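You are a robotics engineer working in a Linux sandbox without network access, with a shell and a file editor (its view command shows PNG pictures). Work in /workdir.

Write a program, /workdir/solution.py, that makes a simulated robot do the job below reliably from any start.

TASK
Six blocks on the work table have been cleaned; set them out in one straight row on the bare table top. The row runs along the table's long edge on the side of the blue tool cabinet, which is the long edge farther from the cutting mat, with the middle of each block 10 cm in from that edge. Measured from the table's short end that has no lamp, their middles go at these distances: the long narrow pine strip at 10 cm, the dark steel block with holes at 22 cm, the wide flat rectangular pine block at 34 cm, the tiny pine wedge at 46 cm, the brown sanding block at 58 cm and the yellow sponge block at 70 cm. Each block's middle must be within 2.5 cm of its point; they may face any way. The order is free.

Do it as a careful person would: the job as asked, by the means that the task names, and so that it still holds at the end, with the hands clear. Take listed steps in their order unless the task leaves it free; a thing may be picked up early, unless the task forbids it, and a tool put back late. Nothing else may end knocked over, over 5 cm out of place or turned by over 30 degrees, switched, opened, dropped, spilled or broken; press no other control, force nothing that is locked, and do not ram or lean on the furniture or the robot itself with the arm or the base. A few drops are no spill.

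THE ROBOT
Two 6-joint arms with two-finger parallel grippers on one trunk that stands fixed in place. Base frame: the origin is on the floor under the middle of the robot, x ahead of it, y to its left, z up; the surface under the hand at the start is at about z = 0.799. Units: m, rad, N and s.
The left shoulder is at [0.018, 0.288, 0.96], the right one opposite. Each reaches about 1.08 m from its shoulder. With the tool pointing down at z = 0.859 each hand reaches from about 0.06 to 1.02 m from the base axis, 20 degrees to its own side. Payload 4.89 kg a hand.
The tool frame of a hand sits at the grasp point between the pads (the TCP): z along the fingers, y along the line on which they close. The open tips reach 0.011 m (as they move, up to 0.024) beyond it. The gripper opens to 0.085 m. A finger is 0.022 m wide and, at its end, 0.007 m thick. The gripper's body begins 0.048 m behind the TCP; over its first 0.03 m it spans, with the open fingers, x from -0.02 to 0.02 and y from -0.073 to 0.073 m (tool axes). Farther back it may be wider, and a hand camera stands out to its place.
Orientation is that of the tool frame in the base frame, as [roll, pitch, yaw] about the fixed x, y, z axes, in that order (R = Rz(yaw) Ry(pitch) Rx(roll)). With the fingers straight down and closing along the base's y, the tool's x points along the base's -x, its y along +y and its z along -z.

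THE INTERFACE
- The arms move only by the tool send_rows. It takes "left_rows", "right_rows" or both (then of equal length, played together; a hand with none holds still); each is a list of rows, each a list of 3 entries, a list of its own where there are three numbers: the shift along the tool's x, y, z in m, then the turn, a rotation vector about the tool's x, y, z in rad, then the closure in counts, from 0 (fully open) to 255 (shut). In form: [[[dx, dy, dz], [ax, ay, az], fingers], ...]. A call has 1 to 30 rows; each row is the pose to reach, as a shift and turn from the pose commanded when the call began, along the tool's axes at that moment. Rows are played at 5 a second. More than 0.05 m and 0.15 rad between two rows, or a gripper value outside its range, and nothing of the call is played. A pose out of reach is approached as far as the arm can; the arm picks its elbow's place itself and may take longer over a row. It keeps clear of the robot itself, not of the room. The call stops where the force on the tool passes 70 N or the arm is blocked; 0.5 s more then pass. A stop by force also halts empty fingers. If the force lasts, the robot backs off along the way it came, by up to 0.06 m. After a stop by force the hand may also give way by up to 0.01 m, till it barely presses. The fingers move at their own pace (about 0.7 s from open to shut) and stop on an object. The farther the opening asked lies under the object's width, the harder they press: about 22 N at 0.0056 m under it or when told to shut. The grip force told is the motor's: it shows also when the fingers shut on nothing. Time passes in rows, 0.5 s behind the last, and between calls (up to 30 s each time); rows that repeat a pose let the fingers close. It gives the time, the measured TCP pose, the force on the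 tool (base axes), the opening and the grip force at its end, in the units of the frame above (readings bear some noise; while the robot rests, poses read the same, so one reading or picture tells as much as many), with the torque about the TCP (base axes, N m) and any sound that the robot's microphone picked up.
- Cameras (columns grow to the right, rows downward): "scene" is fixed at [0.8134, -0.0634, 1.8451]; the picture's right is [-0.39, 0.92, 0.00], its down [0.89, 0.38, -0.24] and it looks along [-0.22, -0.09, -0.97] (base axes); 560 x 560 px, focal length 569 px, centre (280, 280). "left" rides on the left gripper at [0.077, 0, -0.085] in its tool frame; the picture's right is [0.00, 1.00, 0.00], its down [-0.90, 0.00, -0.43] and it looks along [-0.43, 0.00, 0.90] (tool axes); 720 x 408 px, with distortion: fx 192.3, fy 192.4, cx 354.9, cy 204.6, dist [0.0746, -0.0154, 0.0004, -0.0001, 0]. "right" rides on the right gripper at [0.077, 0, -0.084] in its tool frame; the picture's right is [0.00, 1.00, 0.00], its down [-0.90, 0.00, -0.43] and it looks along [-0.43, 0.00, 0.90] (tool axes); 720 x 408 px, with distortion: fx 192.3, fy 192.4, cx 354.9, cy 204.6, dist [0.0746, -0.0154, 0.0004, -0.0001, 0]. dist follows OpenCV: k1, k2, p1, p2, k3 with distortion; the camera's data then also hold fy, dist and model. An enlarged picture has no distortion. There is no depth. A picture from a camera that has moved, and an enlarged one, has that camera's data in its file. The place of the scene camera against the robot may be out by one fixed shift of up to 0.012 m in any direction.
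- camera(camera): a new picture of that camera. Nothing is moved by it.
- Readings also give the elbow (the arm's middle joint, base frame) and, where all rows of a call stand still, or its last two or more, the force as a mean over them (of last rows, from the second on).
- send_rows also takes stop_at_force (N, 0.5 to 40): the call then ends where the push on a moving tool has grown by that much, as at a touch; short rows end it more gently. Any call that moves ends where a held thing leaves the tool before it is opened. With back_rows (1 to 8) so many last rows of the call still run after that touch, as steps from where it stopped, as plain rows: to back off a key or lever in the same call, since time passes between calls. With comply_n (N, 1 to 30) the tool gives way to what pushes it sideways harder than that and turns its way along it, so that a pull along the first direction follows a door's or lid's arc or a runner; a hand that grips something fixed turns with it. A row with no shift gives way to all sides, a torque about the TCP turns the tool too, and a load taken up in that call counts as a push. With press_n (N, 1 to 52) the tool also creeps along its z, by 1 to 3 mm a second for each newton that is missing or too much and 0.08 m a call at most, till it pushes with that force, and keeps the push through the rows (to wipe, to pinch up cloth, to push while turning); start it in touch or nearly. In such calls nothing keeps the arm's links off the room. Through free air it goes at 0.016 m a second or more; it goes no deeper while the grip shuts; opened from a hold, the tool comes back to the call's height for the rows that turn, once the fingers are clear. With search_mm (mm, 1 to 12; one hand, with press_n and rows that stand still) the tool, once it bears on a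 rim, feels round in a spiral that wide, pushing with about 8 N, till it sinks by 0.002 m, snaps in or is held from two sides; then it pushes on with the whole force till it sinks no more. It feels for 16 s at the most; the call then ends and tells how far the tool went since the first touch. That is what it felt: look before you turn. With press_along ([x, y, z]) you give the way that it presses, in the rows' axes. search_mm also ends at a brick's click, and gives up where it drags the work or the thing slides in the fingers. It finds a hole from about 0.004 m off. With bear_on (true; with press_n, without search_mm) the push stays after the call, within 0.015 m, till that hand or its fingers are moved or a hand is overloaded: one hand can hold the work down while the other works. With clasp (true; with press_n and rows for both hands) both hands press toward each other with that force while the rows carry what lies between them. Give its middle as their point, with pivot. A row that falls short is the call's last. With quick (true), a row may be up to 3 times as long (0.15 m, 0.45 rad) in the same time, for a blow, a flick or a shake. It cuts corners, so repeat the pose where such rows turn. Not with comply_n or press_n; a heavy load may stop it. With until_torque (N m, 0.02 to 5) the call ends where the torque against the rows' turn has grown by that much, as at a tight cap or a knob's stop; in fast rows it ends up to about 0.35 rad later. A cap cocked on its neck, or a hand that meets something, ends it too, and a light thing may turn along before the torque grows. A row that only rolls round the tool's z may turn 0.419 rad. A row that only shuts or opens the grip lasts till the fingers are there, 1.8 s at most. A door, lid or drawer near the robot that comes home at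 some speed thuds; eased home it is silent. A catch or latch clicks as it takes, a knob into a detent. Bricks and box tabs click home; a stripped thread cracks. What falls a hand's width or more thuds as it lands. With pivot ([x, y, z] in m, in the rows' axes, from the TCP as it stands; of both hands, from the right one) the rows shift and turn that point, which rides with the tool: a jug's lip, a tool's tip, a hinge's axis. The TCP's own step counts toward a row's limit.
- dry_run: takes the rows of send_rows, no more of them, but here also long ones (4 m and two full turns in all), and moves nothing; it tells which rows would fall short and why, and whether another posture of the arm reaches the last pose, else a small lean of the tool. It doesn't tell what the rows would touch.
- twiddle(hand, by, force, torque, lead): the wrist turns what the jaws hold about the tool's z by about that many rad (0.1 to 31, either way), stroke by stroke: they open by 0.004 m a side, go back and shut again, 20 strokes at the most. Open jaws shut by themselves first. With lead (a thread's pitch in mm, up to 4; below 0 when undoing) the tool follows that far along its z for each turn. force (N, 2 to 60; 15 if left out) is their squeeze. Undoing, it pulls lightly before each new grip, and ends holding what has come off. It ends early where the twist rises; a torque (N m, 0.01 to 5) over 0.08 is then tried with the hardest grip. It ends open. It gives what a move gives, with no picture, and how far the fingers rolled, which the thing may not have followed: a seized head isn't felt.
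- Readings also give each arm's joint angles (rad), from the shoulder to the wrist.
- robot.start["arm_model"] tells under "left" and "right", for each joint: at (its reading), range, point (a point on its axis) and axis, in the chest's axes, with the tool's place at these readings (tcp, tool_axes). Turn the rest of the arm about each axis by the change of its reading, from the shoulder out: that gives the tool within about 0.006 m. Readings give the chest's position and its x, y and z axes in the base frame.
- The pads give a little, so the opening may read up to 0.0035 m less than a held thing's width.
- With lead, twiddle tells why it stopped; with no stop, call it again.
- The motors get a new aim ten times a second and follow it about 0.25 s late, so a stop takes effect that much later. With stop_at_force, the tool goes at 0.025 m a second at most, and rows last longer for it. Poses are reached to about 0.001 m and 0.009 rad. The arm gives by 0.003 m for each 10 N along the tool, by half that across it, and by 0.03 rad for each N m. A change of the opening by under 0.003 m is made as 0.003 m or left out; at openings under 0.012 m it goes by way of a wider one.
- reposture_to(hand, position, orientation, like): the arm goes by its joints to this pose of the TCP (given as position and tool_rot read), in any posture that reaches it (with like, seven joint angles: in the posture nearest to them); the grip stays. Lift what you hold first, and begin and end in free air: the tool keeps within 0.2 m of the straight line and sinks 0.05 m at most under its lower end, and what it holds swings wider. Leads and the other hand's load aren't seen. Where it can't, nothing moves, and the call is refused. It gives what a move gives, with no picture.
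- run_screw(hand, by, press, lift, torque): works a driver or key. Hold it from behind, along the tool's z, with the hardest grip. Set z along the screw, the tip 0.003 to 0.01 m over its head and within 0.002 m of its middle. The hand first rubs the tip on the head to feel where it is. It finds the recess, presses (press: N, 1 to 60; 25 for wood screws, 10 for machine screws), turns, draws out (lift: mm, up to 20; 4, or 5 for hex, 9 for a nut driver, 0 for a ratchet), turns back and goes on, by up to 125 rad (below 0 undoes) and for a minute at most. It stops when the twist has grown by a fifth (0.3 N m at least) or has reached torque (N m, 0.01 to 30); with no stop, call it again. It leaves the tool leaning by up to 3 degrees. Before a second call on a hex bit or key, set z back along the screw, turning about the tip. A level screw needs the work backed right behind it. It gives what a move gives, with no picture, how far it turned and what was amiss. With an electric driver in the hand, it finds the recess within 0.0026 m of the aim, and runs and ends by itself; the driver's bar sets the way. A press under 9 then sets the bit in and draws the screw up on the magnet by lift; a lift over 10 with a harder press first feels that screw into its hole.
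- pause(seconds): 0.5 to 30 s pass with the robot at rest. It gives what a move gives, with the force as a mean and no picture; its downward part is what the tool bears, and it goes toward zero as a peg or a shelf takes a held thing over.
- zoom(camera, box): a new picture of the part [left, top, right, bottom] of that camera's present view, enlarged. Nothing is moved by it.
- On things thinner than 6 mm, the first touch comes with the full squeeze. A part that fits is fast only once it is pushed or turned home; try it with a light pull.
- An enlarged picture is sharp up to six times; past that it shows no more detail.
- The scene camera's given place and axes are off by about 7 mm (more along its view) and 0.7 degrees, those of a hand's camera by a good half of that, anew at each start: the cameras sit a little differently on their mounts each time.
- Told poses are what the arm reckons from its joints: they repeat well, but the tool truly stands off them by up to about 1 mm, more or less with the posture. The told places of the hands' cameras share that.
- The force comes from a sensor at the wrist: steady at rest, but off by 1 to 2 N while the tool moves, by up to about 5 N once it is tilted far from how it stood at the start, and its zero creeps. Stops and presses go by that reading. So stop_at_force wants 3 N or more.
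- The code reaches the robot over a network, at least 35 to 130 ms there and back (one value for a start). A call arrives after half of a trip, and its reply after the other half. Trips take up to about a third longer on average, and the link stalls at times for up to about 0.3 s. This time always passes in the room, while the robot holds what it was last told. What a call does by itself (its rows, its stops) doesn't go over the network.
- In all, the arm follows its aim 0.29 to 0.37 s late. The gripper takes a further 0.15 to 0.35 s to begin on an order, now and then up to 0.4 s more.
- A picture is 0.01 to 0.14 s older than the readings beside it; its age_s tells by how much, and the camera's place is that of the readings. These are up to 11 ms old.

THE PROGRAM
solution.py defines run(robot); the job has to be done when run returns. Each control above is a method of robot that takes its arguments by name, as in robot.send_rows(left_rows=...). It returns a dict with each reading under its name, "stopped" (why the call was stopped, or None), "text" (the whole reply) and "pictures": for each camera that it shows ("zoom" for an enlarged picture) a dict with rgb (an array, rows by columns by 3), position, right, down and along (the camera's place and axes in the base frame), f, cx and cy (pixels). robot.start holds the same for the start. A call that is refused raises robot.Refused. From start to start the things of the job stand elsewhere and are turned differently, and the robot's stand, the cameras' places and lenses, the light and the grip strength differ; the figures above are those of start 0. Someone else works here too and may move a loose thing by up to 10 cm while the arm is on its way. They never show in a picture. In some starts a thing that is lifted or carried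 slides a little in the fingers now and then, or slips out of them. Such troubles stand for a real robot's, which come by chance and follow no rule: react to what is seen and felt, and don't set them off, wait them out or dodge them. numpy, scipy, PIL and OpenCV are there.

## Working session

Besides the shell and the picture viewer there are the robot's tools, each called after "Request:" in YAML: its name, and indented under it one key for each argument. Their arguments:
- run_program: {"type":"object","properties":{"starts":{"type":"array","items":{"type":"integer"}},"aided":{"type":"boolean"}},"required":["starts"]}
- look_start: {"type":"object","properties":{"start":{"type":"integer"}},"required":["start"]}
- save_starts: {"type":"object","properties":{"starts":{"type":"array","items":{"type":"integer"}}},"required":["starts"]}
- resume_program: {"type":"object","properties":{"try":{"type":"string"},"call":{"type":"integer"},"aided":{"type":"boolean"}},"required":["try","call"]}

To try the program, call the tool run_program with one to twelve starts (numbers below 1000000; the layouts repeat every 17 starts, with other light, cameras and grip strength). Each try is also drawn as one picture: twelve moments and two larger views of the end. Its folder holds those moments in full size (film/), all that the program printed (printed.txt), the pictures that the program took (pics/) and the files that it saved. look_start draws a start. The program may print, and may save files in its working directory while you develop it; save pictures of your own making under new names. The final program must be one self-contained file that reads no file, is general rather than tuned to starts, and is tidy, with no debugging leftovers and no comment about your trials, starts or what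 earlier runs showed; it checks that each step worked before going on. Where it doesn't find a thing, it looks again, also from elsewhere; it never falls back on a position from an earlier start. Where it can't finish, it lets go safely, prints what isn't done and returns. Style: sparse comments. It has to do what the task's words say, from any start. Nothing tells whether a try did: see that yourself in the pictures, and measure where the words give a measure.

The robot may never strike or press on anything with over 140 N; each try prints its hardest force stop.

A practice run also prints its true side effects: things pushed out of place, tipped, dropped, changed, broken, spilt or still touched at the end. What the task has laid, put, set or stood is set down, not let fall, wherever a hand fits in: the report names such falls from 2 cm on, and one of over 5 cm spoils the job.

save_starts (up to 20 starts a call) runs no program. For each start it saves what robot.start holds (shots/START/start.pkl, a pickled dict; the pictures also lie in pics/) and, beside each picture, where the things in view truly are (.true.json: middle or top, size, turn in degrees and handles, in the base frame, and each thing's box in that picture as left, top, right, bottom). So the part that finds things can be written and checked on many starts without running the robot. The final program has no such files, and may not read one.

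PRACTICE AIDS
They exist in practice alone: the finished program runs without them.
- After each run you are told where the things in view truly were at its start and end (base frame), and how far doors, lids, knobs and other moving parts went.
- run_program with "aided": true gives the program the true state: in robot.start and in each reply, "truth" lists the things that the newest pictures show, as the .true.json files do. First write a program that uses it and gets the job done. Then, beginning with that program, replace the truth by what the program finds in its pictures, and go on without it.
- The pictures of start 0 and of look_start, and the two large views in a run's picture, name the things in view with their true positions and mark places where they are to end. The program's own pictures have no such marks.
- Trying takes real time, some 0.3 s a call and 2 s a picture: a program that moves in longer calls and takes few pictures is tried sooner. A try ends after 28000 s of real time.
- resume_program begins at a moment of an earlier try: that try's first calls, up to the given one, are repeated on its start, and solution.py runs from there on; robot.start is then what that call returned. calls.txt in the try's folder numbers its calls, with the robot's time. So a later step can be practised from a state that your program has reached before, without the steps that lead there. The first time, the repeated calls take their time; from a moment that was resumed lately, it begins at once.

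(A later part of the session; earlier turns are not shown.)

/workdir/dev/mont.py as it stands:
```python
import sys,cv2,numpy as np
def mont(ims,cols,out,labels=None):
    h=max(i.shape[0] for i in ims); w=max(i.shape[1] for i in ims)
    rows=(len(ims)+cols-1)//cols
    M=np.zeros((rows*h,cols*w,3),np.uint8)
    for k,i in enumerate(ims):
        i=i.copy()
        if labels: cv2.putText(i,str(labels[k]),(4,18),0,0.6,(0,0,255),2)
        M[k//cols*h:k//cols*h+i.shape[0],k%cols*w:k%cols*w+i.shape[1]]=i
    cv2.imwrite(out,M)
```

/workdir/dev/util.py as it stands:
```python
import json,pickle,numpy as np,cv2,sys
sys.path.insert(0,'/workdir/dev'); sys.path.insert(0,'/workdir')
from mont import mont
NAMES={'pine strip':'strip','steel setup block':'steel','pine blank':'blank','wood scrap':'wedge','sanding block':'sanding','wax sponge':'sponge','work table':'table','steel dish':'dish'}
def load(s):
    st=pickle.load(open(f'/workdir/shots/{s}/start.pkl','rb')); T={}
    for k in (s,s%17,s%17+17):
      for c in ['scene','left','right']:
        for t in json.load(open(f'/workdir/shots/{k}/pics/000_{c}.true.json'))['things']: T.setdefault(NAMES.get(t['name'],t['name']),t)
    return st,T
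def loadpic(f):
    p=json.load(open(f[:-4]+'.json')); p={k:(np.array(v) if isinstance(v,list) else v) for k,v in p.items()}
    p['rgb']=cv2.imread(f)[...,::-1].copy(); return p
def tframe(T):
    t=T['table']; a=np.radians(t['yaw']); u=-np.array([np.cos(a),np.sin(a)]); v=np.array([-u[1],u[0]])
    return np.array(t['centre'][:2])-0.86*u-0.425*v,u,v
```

Request:
run_program:
  starts: [0,2,4,6,7,9]
  aided: true

```text
start 0: the program ran to its end; ended at 207 s after 119 calls; force stops 0; side effects: none; picture: runs/007_start0/film.png
truly, at the start (base frame, m): pine strip middle [0.491, 0.039, 0.808], turned 135.0 degrees; work table middle [1.135, -0.279, 0.4], turned 135.0 degrees; steel setup block middle [0.694, -0.003, 0.824], turned 135.0 degrees; pine blank middle [0.819, -0.007, 0.808], turned 135.0 degrees; wood scrap middle [0.708, 0.085, 0.808], turned 133.0 degrees; sanding block middle [0.775, -0.156, 0.814], turned 135.0 degrees; wax sponge middle [0.952, -0.349, 0.813]
truly, at the end (base frame, m): pine strip middle [0.368, 0.027, 0.808], turned -135.0 degrees; work table middle [1.135, -0.279, 0.4], turned 135.0 degrees; steel setup block middle [0.453, -0.058, 0.824], turned -135.0 degrees; pine blank middle [0.537, -0.143, 0.808], turned -135.0 degrees; wood scrap middle [0.623, -0.226, 0.808], turned 47.0 degrees; sanding block middle [0.707, -0.312, 0.814], turned -135.0 degrees; wax sponge middle [0.793, -0.396, 0.813]
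truly, parts that move: screw case catch turns from 0 (shut) to 80 (open) degrees: -0 at the start, -0 to -0 on the way, -0 at the end; screw case lid turns from 0 (shut) to 115 (open) degrees: -0 at the start, -0 to -0 on the way, -0 at the end
much as was asked; the commanded pose now lies on the row's line, as far along as the tool got"]
  lowered False [-0.0001 -0.      0.0007] [-0.4, -0.3, -3.7]
  err [ 0.0004 -0.0017] 0
98.8 sanding right cost 1.1 w 0.062 o 0.085 yaw -0.79->0.79 tilt 0.00
  grip 0.062 21.0 [-0.9, -0.2, 0.8] [0.     0.0004 0.0008]
  route 2 0.035
  lifted True 0.062 21.0 [-0.6, -0.2, -0.3]
  carried True 0.062 21.4 [0.833, 0.864] 0
  STOP 118.2 stopped in row 12 (right hand): the force on the tool changed by as much as was asked; the commanded pose now lies on the row's line, as far along as the tool got
  TEXT ["stopped in row 12 (right hand): the force on the tool changed by as much as was asked; the commanded pose now lies on the row's line, as far along as the tool got"]
  lowered False [0.0005 0.0001 0.0008] [-0.1, -0.3, 1.0]
  err [-0.0002 -0.0012] 0
124.7 wedge left cost 1.2 w 0.020 o 0.044 yaw -0.06->-1.59 tilt 0.00
  grip 0.0192 22.0 [-0.5, -0.1, -1.4] [ 0.0004  0.0002 -0.0001]
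  route 2 0.035
  lifted True 0.0192 21.6 [-0.6, 0.6, -1.6]
  carried True 0.0192 22.3 [0.833, 0.852] 1
  lowered True [ 0.0003  0.     -0.0007] [-0.5, -0.3, 0.4]
  err [ 0.0007 -0.    ] 0
154.2 blank right cost 1.2 w 0.075 o 0.085 yaw -0.79->0.79 tilt 0.00
  grip 0.0747 21.5 [0.0, -0.4, 0.9] [0.0001 0.0001 0.0008]
  route 2 0.035
  lifted True 0.0747 21.8 [-0.4, 0.0, -1.1]
  carried True 0.0747 21.6 [0.833, 0.853] 0
  STOP 174.2 stopped in row 12 (right hand): the force on the tool changed by as much as was asked; the commanded pose now lies on the row's line, as far along as the tool got
  TEXT ["stopped in row 12 (right hand): the force on the tool changed by as much as was asked; the commanded pose now lies on the row's line, as far along as the tool got"]
  lowered False [0.0002 0.0001 0.001 ] [-0.1, -0.1, 1.1]
  err [-0.0005 -0.0019] 0
181.1 sponge right cost 1.4 w 0.046 o 0.070 yaw -0.03->0.79 tilt 0.00
  grip 0.0345 5.7 [-0.4, -0.1, 2.8] [-0.0006 -0.0001  0.0018]
  route 2 0.035
  lifted True 0.0341 4.9 [-0.5, -0.1, -0.2]
  carried True 0.0341 5.2 None None
  STOP 199.8 stopped in row 12 (right hand): the force on the tool changed by as much as was asked; the commanded pose now lies on the row's line, as far along as the tool got
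  TEXT ["stopped in row 12 (right hand): the force on the tool changed by as much as was asked; the commanded pose now lies on the row's line, as far along as the tool got"]
  lowered False [0.0002 0.0001 0.0025] [-0.5, -0.3, 1.9]
  err [ 0.0009 -0.0003] None

start 2: the program ran to its end; ended at 214 s after 121 calls; force stops 0; side effects: none; picture: runs/007_start2/film.png
truly, at the start (base frame, m): pine strip middle [0.744, 0.219, 0.808], turned 90.0 degrees; work table middle [0.655, -0.45, 0.4], turned 90.0 degrees; steel setup block middle [0.814, 0.158, 0.824], turned 90.0 degrees; pine blank middle [0.617, 0.223, 0.808], turned 90.0 degrees; wood scrap middle [0.614, 0.074, 0.808], turned 164.0 degrees; sanding block middle [0.438, -0.02, 0.814], turned 90.0 degrees; wax sponge middle [0.442, -0.229, 0.813]; steel dish middle [0.78, -0.07, 0.807], turned 90.0 degrees; screw case catch middle [0.624, -0.39, 0.817], turned to -0.0 degrees (shut 0.0, open 80.0); wood screw middle [0.595, -0.39, 0.807], turned 83.0 degrees; screw case lid middle [0.591, -0.426, 0.82], turned to -0.0 degrees (shut 0.0, open 115.0); wood screw middle [0.595, -0.417, 0.807], turned 97.0 degrees; clear screw case middle [0.592, -0.427, 0.809], turned 90.0 degrees
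truly, at the end (base frame, m): pine strip middle [0.329, 0.31, 0.808], turned -180.0 degrees; work table middle [0.655, -0.45, 0.4], turned 90.0 degrees; steel setup block middle [0.33, 0.191, 0.824], turned 180.0 degrees; pine blank middle [0.331, 0.07, 0.808], turned 0.0 degrees; wood scrap middle [0.33, -0.05, 0.808], turned 178.0 degrees; sanding block middle [0.331, -0.17, 0.814], turned -180.0 degrees; wax sponge middle [0.329, -0.29, 0.813]; paste wax tin lid middle [0.33, -0.65, 0.83], turned 90.0 degrees; paste wax tin middle [0.33, -0.65, 0.816], turned 90.0 degrees; slotted pine stand middle [0.547, -0.635, 0.843], turned 90.0 degrees; screw case lid middle [0.591, -0.426, 0.82], turned to -0.0 degrees (shut 0.0, open 115.0); clear screw case middle [0.592, -0.427, 0.809], turned 90.0 degrees; hilt button middle [0.37, -0.815, 0.839], slid to -0.0 (shut 0.0, open 0.002); wooden bracket middle [0.717, -0.617, 0.838], turned -169.0 degrees; countersink bit middle [0.728, -0.458, 0.805], turned -68.0 degrees; prop hilt middle [0.37, -0.866, 0.818], turned 90.0 degrees
truly, parts that move: screw case catch turns from 0 (shut) to 80 (open) degrees: -0 at the start, -0 to -0 on the way, -0 at the end; screw case lid turns from 0 (shut) to 115 (open) degrees: -0 at the start, -0 to -0 on the way, -0 at the end; hilt button slides from 0 (shut) to 2 (open) mm: -0 at the start, -0 to -0 on the way, -0 at the end
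0.035
  lifted True 0.0621 20.3 [0.0, 0.5, -0.8]
  carried True 0.0621 20.9 [0.83, 0.862] 1
  STOP 123.7 stopped in row 12 (left hand): the force on the tool changed by as much as was asked; the commanded pose now lies on the row's line, as far along as the tool got
  TEXT ["stopped in row 12 (left hand): the force on the tool changed by as much as was asked; the commanded pose now lies on the row's line, as far along as the tool got"]
  lowered False [-0.0004  0.0001  0.0038] [-0.7, 0.6, -0.2]
  err [ 0.001 -0.   ] 0
131.5 blank right cost 1.2 w 0.075 o 0.085 yaw 1.57->0.00 tilt 0.00
  grip 0.0752 21.0 [-0.1, 0.1, 1.2] [0.0006 0.0005 0.0005]
  route 2 0.035
  lifted True 0.0752 20.3 [0.3, -0.2, -1.1]
  carried True 0.0752 20.5 [0.834, 0.853] 0
  STOP 154.1 stopped in row 12 (right hand): the force on the tool changed by as much as was asked; the commanded pose now lies on the row's line, as far along as the tool got
  TEXT ["stopped in row 12 (right hand): the force on the tool changed by as much as was asked; the commanded pose now lies on the row's line, as far along as the tool got"]
  lowered False [0.0005 0.0007 0.0013] [0.0, 0.1, -0.9]
  err [0.001 0.   ] 0
161.6 steel left cost 1.3 w 0.025 o 0.041 yaw -1.57->-0.00 tilt 0.00
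  grip 0.0253 20.7 [0.1, 0.3, 0.1] [0.0002 0.0002 0.0003]
  route 2 0.035
  lifted True 0.0253 21.1 [0.5, 0.3, -4.9]
  carried True 0.0253 21.0 [0.828, 0.879] 0
  STOP 182.3 stopped in row 11 (left hand): the force on the tool changed by as much as was asked; the commanded pose now lies on the row's line, as far along as the tool got
  TEXT ["stopped in row 11 (left hand): the force on the tool changed by as much as was asked; the commanded pose now lies on the row's line, as far along as the tool got"]
  lowered False [0.     0.0008 0.0033] [0.5, 0.1, -3.6]
  err [0.    0.001] 0
188.9 strip left cost 1.8 w 0.045 o 0.069 yaw -1.57->-0.00 tilt 0.00
  grip 0.0448 21.2 [0.2, 0.0, 0.4] [ 0.     -0.0007  0.0001]
  route 2 0.035
  lifted True 0.0448 20.6 [-0.4, 0.8, -0.3]
  carried True 0.0448 21.5 [0.832, 0.851] 0
  STOP 208.6 stopped in row 11 (left hand): the force on the tool changed by as much as was asked; the commanded pose now lies on the row's line, as far along as the tool got
  TEXT ["stopped in row 11 (left hand): the force on the tool changed by as much as was asked; the commanded pose now lies on the row's line, as far along as the tool got"]
  lowered False [0.     0.0004 0.0003] [0.3, 0.5, 0.3]
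  err [-0.001  0.   ] 0

start 4: the program ran to its end; ended at 222 s after 120 calls; force stops 0; side effects: none; picture: runs/007_start4/film.png
truly, at the start (base frame, m): pine strip middle [0.604, 0.189, 0.808], turned 135.0 degrees; work table middle [1.135, -0.208, 0.4], turned 135.0 degrees; steel setup block middle [0.758, 0.078, 0.824], turned 135.0 degrees; pine blank middle [0.685, 0.054, 0.808], turned 135.0 degrees; wood scrap middle [0.903, 0.08, 0.808], turned 62.0 degrees; sanding block middle [0.865, -0.074, 0.814], turned 135.0 degrees; wax sponge middle [0.812, -0.156, 0.813]
truly, at the end (base frame, m): pine strip middle [0.367, 0.1, 0.808], turned -135.0 degrees; work table middle [1.135, -0.208, 0.4], turned 135.0 degrees; steel setup block middle [0.453, 0.017, 0.824], turned -135.0 degrees; pine blank middle [0.539, -0.068, 0.808], turned -135.0 degrees; wood scrap middle [0.622, -0.155, 0.808], turned 43.0 degrees; sanding block middle [0.708, -0.238, 0.814], turned -135.0 degrees; wax sponge middle [0.792, -0.324, 0.813]
truly, parts that move: screw case catch turns from 0 (shut) to 80 (open) degrees: -0 at the start, -0 to -0 on the way, -0 at the end; screw case lid turns from 0 (shut) to 115 (open) degrees: -0 at the start, -0 to -0 on the way, -0 at the end
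5, -0.5, -0.2]
  carried True 0.0619 39.6 [0.833, 0.864] 1
  STOP 126.0 stopped in row 12 (right hand): the force on the tool changed by as much as was asked; the commanded pose now lies on the row's line, as far along as the tool got
  TEXT ["stopped in row 12 (right hand): the force on the tool changed by as much as was asked; the commanded pose now lies on the row's line, as far along as the tool got"]
  lowered False [0.0001 0.0002 0.0009] [0.1, 0.0, 1.6]
  err [0.0008 0.0018] 0
133.1 steel right cost 1.8 w 0.025 o 0.049 yaw -0.79->0.79 tilt 0.00
  grip 0.0252 41.2 [-0.2, -0.5, -0.2] [-0.0004 -0.0005  0.0001]
  route 2 0.035
  lifted True 0.0252 40.7 [0.0, 0.0, -5.6]
  carried True 0.0252 40.9 [0.832, 0.884] 0
  STOP 154.6 stopped in row 11 (right hand): the force on the tool changed by as much as was asked; the commanded pose now lies on the row's line, as far along as the tool got
  TEXT ["stopped in row 11 (right hand): the force on the tool changed by as much as was asked; the commanded pose now lies on the row's line, as far along as the tool got"]
  lowered False [ 0.0001 -0.      0.0003] [0.1, -0.3, -3.3]
  err [0.0004 0.0023] 0
162.2 blank right cost 1.2 w 0.075 o 0.085 yaw -0.79->0.79 tilt 0.00
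  grip 0.0748 39.4 [-0.1, -0.5, 0.5] [-0.0004  0.0006  0.0003]
  route 2 0.035
  lifted True 0.0748 39.8 [-0.6, -0.5, -0.9]
  carried True 0.0748 39.6 [0.834, 0.854] 0
  STOP 183.2 stopped in row 12 (right hand): the force on the tool changed by as much as was asked; the commanded pose now lies on the row's line, as far along as the tool got
  TEXT ["stopped in row 12 (right hand): the force on the tool changed by as much as was asked; the commanded pose now lies on the row's line, as far along as the tool got"]
  lowered False [ 0.0004 -0.0002  0.0004] [0.0, -0.7, 0.9]
  err [0.0015 0.0021] 0
190.9 wedge right cost 3.1 w 0.019 o 0.043 yaw 1.08->0.79 tilt -0.45
  grip 0.0185 37.3 [-0.9, 0.6, -1.2] [ 0.0003  0.0002 -0.0003]
  route 2 0.035
  lifted True 0.0185 37.0 [-0.3, 0.7, -1.8]
  carried True 0.0185 37.4 [0.835, 0.854] 1
  STOP 214.2 stopped in row 12 (right hand): the force on the tool changed by as much as was asked; the commanded pose now lies on the row's line, as far along as the tool got
  TEXT ["stopped in row 12 (right hand): the force on the tool changed by as much as was asked; the commanded pose now lies on the row's line, as far along as the tool got"]
  lowered False [ 0.0002  0.0006 -0.0001] [-0.1, 1.5, -1.1]
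  err [-0.0003 -0.    ] 0

start 6: the program ran to its end; ended at 207 s after 119 calls; force stops 0; side effects: none; picture: runs/007_start6/film.png
truly, at the start (base frame, m): pine strip middle [0.522, 0.308, 0.808], turned 135.0 degrees; work table middle [1.1, -0.173, 0.4], turned 135.0 degrees; steel setup block middle [0.658, 0.402, 0.824], turned 135.0 degrees; pine blank middle [0.606, 0.36, 0.808], turned 135.0 degrees; wood scrap middle [0.843, 0.111, 0.808], turned -5.0 degrees; sanding block middle [0.767, -0.006, 0.814], turned 135.0 degrees; wax sponge middle [0.73, -0.105, 0.813]
truly, at the end (base frame, m): pine strip middle [0.333, 0.135, 0.808], turned 45.0 degrees; work table middle [1.1, -0.173, 0.4], turned 135.0 degrees; steel setup block middle [0.418, 0.051, 0.824], turned -135.0 degrees; pine blank middle [0.503, -0.035, 0.808], turned -135.0 degrees; wood scrap middle [0.588, -0.12, 0.808], turned 43.0 degrees; sanding block middle [0.672, -0.204, 0.814], turned -135.0 degrees; wax sponge middle [0.758, -0.288, 0.813]
truly, parts that move: screw case lid turns from 0 (shut) to 115 (open) degrees: -0 at the start, -0 to -0 on the way, -0 at the end; screw case catch turns from 0 (shut) to 80 (open) degrees: -0 at the start, -0 to -0 on the way, -0 at the end
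.0183 25.1 [-0.1, -0.2, 0.1]
  carried True 0.0183 24.8 [0.835, 0.855] 1
  STOP 120.0 stopped in row 12 (left hand): the force on the tool changed by as much as was asked; the commanded pose now lies on the row's line, as far along as the tool got
  TEXT ["stopped in row 12 (left hand): the force on the tool changed by as much as was asked; the commanded pose now lies on the row's line, as far along as the tool got"]
  lowered False [0.0003 0.0002 0.0001] [0.7, 0.0, 1.8]
  err [ 0.0007 -0.    ] 0
128.0 sanding right cost 1.1 w 0.062 o 0.085 yaw -0.79->0.79 tilt 0.00
  grip 0.0621 27.8 [-0.8, -0.8, 1.4] [0.0002 0.0008 0.0004]
  route 2 0.035
  lifted True 0.0621 28.2 [-0.4, -0.1, -0.5]
  carried True 0.0621 27.7 [0.834, 0.864] 0
  STOP 148.1 stopped in row 12 (right hand): the force on the tool changed by as much as was asked; the commanded pose now lies on the row's line, as far along as the tool got
  TEXT ["stopped in row 12 (right hand): the force on the tool changed by as much as was asked; the commanded pose now lies on the row's line, as far along as the tool got"]
  lowered False [-0.0002  0.0006  0.0008] [-0.4, -0.5, 0.6]
  err [-0.0002  0.0008] 0
154.7 steel left cost 1.9 w 0.025 o 0.049 yaw -0.79->0.79 tilt 0.00
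  grip 0.0252 27.8 [-0.1, -0.8, 0.7] [-0.0001 -0.0002  0.0004]
  route 2 0.035
  lifted True 0.0252 27.6 [-0.1, -0.2, -4.2]
  carried True 0.0252 27.5 [0.835, 0.886] 0
  STOP 173.6 stopped in row 12 (left hand): the force on the tool changed by as much as was asked; the commanded pose now lies on the row's line, as far along as the tool got
  TEXT ["stopped in row 12 (left hand): the force on the tool changed by as much as was asked; the commanded pose now lies on the row's line, as far along as the tool got"]
  lowered False [-0.      0.0008  0.0006] [0.1, -0.5, -2.9]
  err [0.0004 0.0013] 0
180.6 blank left cost 1.3 w 0.075 o 0.085 yaw -0.79->0.79 tilt 0.00
  grip 0.0748 27.7 [0.2, -0.4, 0.7] [0.0004 0.0001 0.0005]
  route 3 0.035
  lifted True 0.0748 27.5 [0.5, 0.7, -0.1]
  carried True 0.0748 27.8 [0.834, 0.854] 0
  STOP 199.6 stopped in row 12 (left hand): the force on the tool changed by as much as was asked; the commanded pose now lies on the row's line, as far along as the tool got
  TEXT ["stopped in row 12 (left hand): the force on the tool changed by as much as was asked; the commanded pose now lies on the row's line, as far along as the tool got"]
  lowered False [0.0005 0.0001 0.0012] [0.2, -0.3, 0.2]
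  err [0.0005 0.0001] 0

start 7: the program ran to its end; ended at 219 s after 119 calls; force stops 0; side effects: none; picture: runs/007_start7/film.png
truly, at the start (base frame, m): pine strip middle [0.692, 0.148, 0.808], turned 135.0 degrees; work table middle [1.206, -0.208, 0.4], turned 135.0 degrees; steel setup block middle [0.867, 0.211, 0.824], turned 135.0 degrees; pine blank middle [0.82, -0.161, 0.808], turned 135.0 degrees; wood scrap middle [0.807, -0.004, 0.808], turned 53.0 degrees; sanding block middle [0.945, -0.139, 0.814], turned 135.0 degrees; wax sponge middle [0.983, -0.291, 0.813]
truly, at the end (base frame, m): pine strip middle [0.439, 0.1, 0.808], turned -135.0 degrees; work table middle [1.206, -0.208, 0.4], turned 135.0 degrees; steel setup block middle [0.524, 0.016, 0.824], turned -135.0 degrees; pine blank middle [0.608, -0.07, 0.808], turned -135.0 degrees; wood scrap middle [0.693, -0.155, 0.808], turned 42.0 degrees; sanding block middle [0.779, -0.24, 0.814], turned -135.0 degrees; wax sponge middle [0.863, -0.325, 0.813]
truly, parts that move: screw case lid turns from 0 (shut) to 115 (open) degrees: -0 at the start, -0 to -0 on the way, -0 at the end; screw case catch turns from 0 (shut) to 80 (open) degrees: -0 at the start, -0 to -0 on the way, -0 at the end
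 as much as was asked; the commanded pose now lies on the row's line, as far along as the tool got"]
  lowered False [-0.0006  0.0001 -0.0004] [0.4, -0.3, 0.7]
  err [-0.0003 -0.    ] 0
105.0 steel left cost 1.1 w 0.025 o 0.049 yaw -0.79->0.79 tilt 0.00
  grip 0.0251 21.9 [0.4, -0.2, 0.8] [-0.0003 -0.      0.001 ]
  route 2 0.035
  lifted True 0.0251 22.0 [0.1, -0.5, -4.5]
  carried True 0.0251 21.5 [0.833, 0.885] 1
  STOP 126.3 stopped in row 12 (left hand): the force on the tool changed by as much as was asked; the commanded pose now lies on the row's line, as far along as the tool got
  TEXT ["stopped in row 12 (left hand): the force on the tool changed by as much as was asked; the commanded pose now lies on the row's line, as far along as the tool got"]
  lowered False [-0.0002  0.0001  0.0011] [-0.2, -0.2, -4.4]
  err [0.0004 0.0013] 0
133.7 blank right cost 1.2 w 0.075 o 0.085 yaw -0.79->0.79 tilt 0.00
  grip 0.0749 21.1 [-0.5, -0.1, 0.4] [0.0004 0.0005 0.0008]
  route 2 0.035
  lifted True 0.0749 21.3 [0.5, -0.2, -0.8]
  carried True 0.0749 21.8 [0.833, 0.853] 0
  STOP 154.8 stopped in row 12 (right hand): the force on the tool changed by as much as was asked; the commanded pose now lies on the row's line, as far along as the tool got
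  TEXT ["stopped in row 12 (right hand): the force on the tool changed by as much as was asked; the commanded pose now lies on the row's line, as far along as the tool got"]
  lowered False [-0.0005 -0.0001  0.0009] [0.6, -0.1, 0.9]
  err [-0.0005  0.0001] 0
163.1 sponge right cost 2.4 w 0.046 o 0.070 yaw -0.31->0.79 tilt -0.30
  grip 0.0376 5.7 [0.4, -0.7, 1.8] [ 0.0004 -0.0007  0.0009]
  route 2 0.035
  lifted True 0.0373 3.6 [0.1, -0.8, -0.7]
  carried True 0.0373 3.9 None None
  lowered True [ 0.0001 -0.0002 -0.    ] [0.4, -0.7, 2.5]
  err [-0.0001 -0.0003] None
191.1 sanding right cost 2.7 w 0.062 o 0.085 yaw -0.79->0.79 tilt -0.30
  grip 0.062 21.5 [0.5, -0.9, -0.7] [0.0001 0.0005 0.0004]
  route 2 0.035
  lifted True 0.062 21.0 [0.4, -0.4, -1.3]
  carried True 0.062 21.6 [0.834, 0.864] 0
  STOP 211.8 stopped in row 12 (right hand): the force on the tool changed by as much as was asked; the commanded pose now lies on the row's line, as far along as the tool got
  TEXT ["stopped in row 12 (right hand): the force on the tool changed by as much as was asked; the commanded pose now lies on the row's line, as far along as the tool got"]
  lowered False [0.0005 0.0002 0.0002] [0.1, -1.0, 0.2]
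  err [ 0.0008 -0.0002] 0

start 9: the program ran to its end; ended at 208 s after 119 calls; force stops 0; side effects: none; picture: runs/007_start9/film.png
truly, at the start (base frame, m): pine strip middle [0.637, 0.233, 0.808], turned 135.0 degrees; work table middle [1.206, -0.208, 0.4], turned 135.0 degrees; steel setup block middle [0.783, 0.148, 0.824], turned 135.0 degrees; pine blank middle [0.641, -0.14, 0.808], turned 135.0 degrees; wood scrap middle [0.891, 0.059, 0.808], turned 169.0 degrees; sanding block middle [0.951, -0.125, 0.814], turned 135.0 degrees; wax sponge middle [0.908, -0.267, 0.813]
truly, at the end (base frame, m): pine strip middle [0.439, 0.099, 0.808], turned -135.0 degrees; work table middle [1.206, -0.208, 0.4], turned 135.0 degrees; steel setup block middle [0.523, 0.013, 0.824], turned -135.0 degrees; pine blank middle [0.608, -0.07, 0.808], turned -135.0 degrees; wood scrap middle [0.693, -0.156, 0.808], turned -137.0 degrees; sanding block middle [0.778, -0.24, 0.814], turned -135.0 degrees; wax sponge middle [0.863, -0.325, 0.813]
truly, parts that move: screw case lid turns from 0 (shut) to 115 (open) degrees: -0 at the start, -0 to -0 on the way, -0 at the end; screw case catch turns from 0 (shut) to 80 (open) degrees: -0 at the start, -0 to -0 on the way, -0 at the end
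nged by as much as was asked; the commanded pose now lies on the row's line, as far along as the tool got"]
  lowered False [-0.0001 -0.0009 -0.0006] [-0.1, -1.0, -2.8]
  err [-0.0006 -0.0017] 0
99.0 blank right cost 1.2 w 0.075 o 0.085 yaw -0.79->0.79 tilt 0.00
  grip 0.0748 42.5 [0.8, 0.1, 0.7] [-0.0001 -0.0001  0.0005]
  route 2 0.035
  lifted True 0.0748 42.0 [-0.1, -0.3, -0.7]
  carried True 0.0748 42.2 [0.834, 0.853] 0
  STOP 118.2 stopped in row 12 (right hand): the force on the tool changed by as much as was asked; the commanded pose now lies on the row's line, as far along as the tool got
  TEXT ["stopped in row 12 (right hand): the force on the tool changed by as much as was asked; the commanded pose now lies on the row's line, as far along as the tool got"]
  lowered False [0.0001 0.0001 0.0004] [0.2, 0.5, 1.2]
  err [-0.0005  0.0001] 0
125.5 sponge right cost 1.3 w 0.046 o 0.070 yaw 1.89->0.79 tilt 0.00
  grip 0.036 5.4 [0.3, 0.6, 1.8] [0.0005 0.0003 0.0008]
  route 2 0.035
  lifted True 0.036 4.6 [1.0, 0.7, -0.1]
  carried True 0.036 4.4 None None
  lowered True [ 0.0001 -0.0001  0.    ] [0.7, 0.3, 4.1]
  err [-0.0001 -0.0003] None
152.2 wedge left cost 1.7 w 0.019 o 0.043 yaw -0.19->0.79 tilt -0.15
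  grip 0.0183 39.5 [-0.3, -0.5, 0.1] [0.0005 0.0002 0.0002]
  route 2 0.035
  lifted True 0.0183 39.6 [-0.7, -0.3, -0.5]
  carried True 0.0183 39.4 [0.833, 0.852] 1
  STOP 172.4 stopped in row 11 (left hand): the force on the tool changed by as much as was asked; the commanded pose now lies on the row's line, as far along as the tool got
  TEXT ["stopped in row 11 (left hand): the force on the tool changed by as much as was asked; the commanded pose now lies on the row's line, as far along as the tool got"]
  lowered False [ 0.0005  0.0003 -0.0002] [-0.1, -0.3, 0.5]
  err [-0.0003 -0.001 ] 0
181.4 sanding right cost 3.3 w 0.062 o 0.085 yaw -0.79->0.79 tilt -0.45
  grip 0.0621 42.0 [2.1, 0.8, 0.9] [-0.0004 -0.0003  0.0002]
  route 2 0.035
  lifted True 0.0621 41.7 [3.1, 0.9, -0.4]
  carried True 0.0621 41.7 [0.826, 0.86] 2
  STOP 201.3 stopped in row 11 (right hand): the force on the tool changed by as much as was asked; the commanded pose now lies on the row's line, as far along as the tool got
  TEXT ["stopped in row 11 (right hand): the force on the tool changed by as much as was asked; the commanded pose now lies on the row's line, as far along as the tool got"]
  lowered False [ 0.0007 -0.0004  0.0079] [0.4, 1.4, 1.9]
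  err [-0.0002 -0.0002] 0
```

```bash
cd /workdir; grep -H "MOVED\|lifted False\|carried False" runs/007*/printed.txt | cut -c1-200; grep -h "STOP\|TEXT" runs/007*/printed.txt | grep -v "changed by as much" | cut -c1-250;  grep -H "carried" runs/007*/printed.txt | awk '{print $1,$6,$7,$8}' | tr '\n' ';' | sed 's/runs.007_//g;s/.printed.txt//g'
python3 - <<'E'
import sys; sys.path.insert(0,'dev')
from util import *
log=pickle.load(open('runs/007_start4/log.pkl','rb'))
sel=[l for l in log if l[1].split()[0] in('hoverzoom','down','carry') ]
mont([cv2.resize(l[2]['rgb'][...,::-1],None,fx=.6,fy=.6,interpolation=cv2.INTER_AREA) for l in sel],3,'dev/a.png',[l[1] for l in sel])
E
```

```text
start0: [0.833, 0.853] 1;start0: [0.833, 0.884] 0;start0: [0.833, 0.864] 0;start0: [0.833, 0.852] 1;start0: [0.833, 0.853] 0;start0: None None ;start2: [0.833, 0.852] 0;start2: None None ;start2: [0.83, 0.862] 1;start2: [0.834, 0.853] 0;start2: [0.828, 0.879] 0;start2: [0.832, 0.851] 0;start4: [0.833, 0.853] 0;start4: None None ;start4: [0.833, 0.864] 1;start4: [0.832, 0.884] 0;start4: [0.834, 0.854] 0;start4: [0.835, 0.854] 1;start6: [0.833, 0.852] 0;start6: None None ;start6: [0.835, 0.855] 1;start6: [0.834, 0.864] 0;start6: [0.835, 0.886] 0;start6: [0.834, 0.854] 0;start7: [0.833, 0.852] 0;start7: [0.834, 0.854] 1;start7: [0.833, 0.885] 1;start7: [0.833, 0.853] 0;start7: None None ;start7: [0.834, 0.864] 0;start9: [0.833, 0.853] 0;start9: [0.835, 0.886] 0;start9: [0.834, 0.853] 0;start9: None None ;start9: [0.833, 0.852] 1;start9: [0.826, 0.86] 2;
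```

View /workdir/dev/a.png

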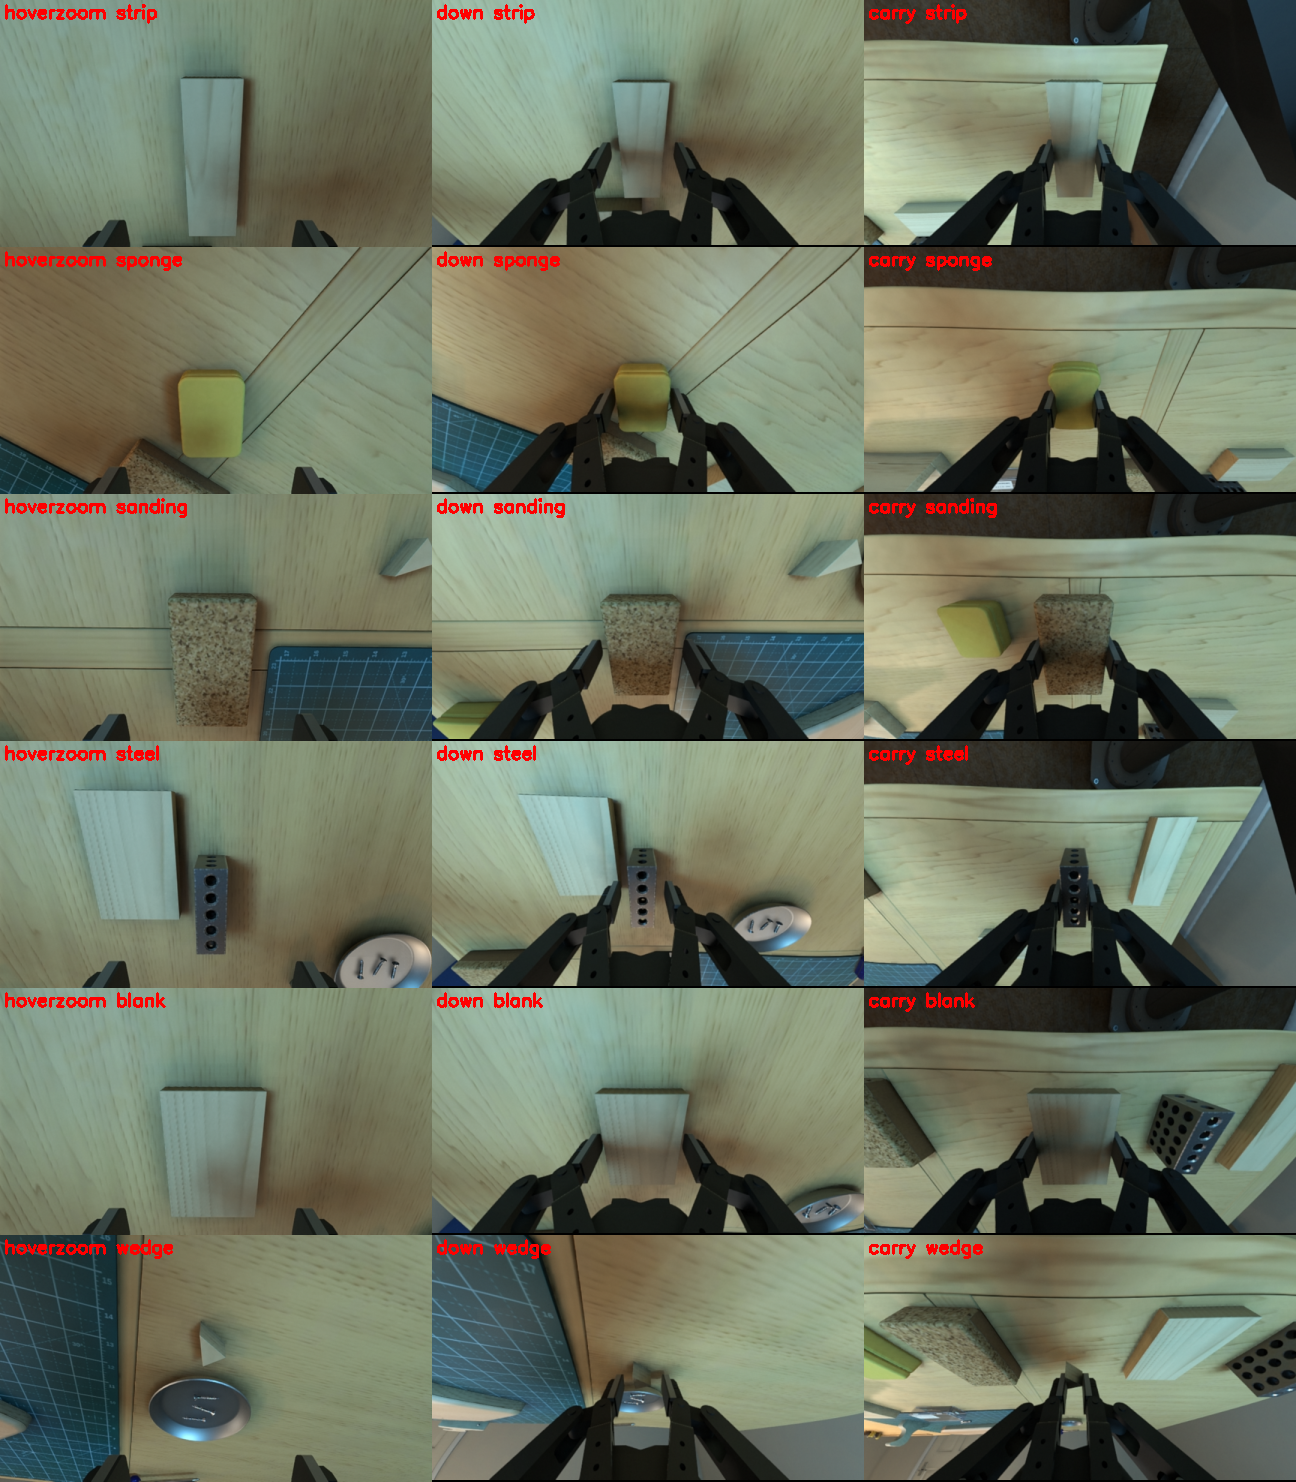

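```bash
cd /workdir; cat >> dev/p_aided.py <<'E'
import builtins
def print(*a):
    with open('trace.txt','a') as f: builtins.print(*a,file=f)
E
cat dev/p_geom.py dev/p_arm.py dev/p_plan.py dev/p_aided.py > solution.py
```

```text
(no output)
```

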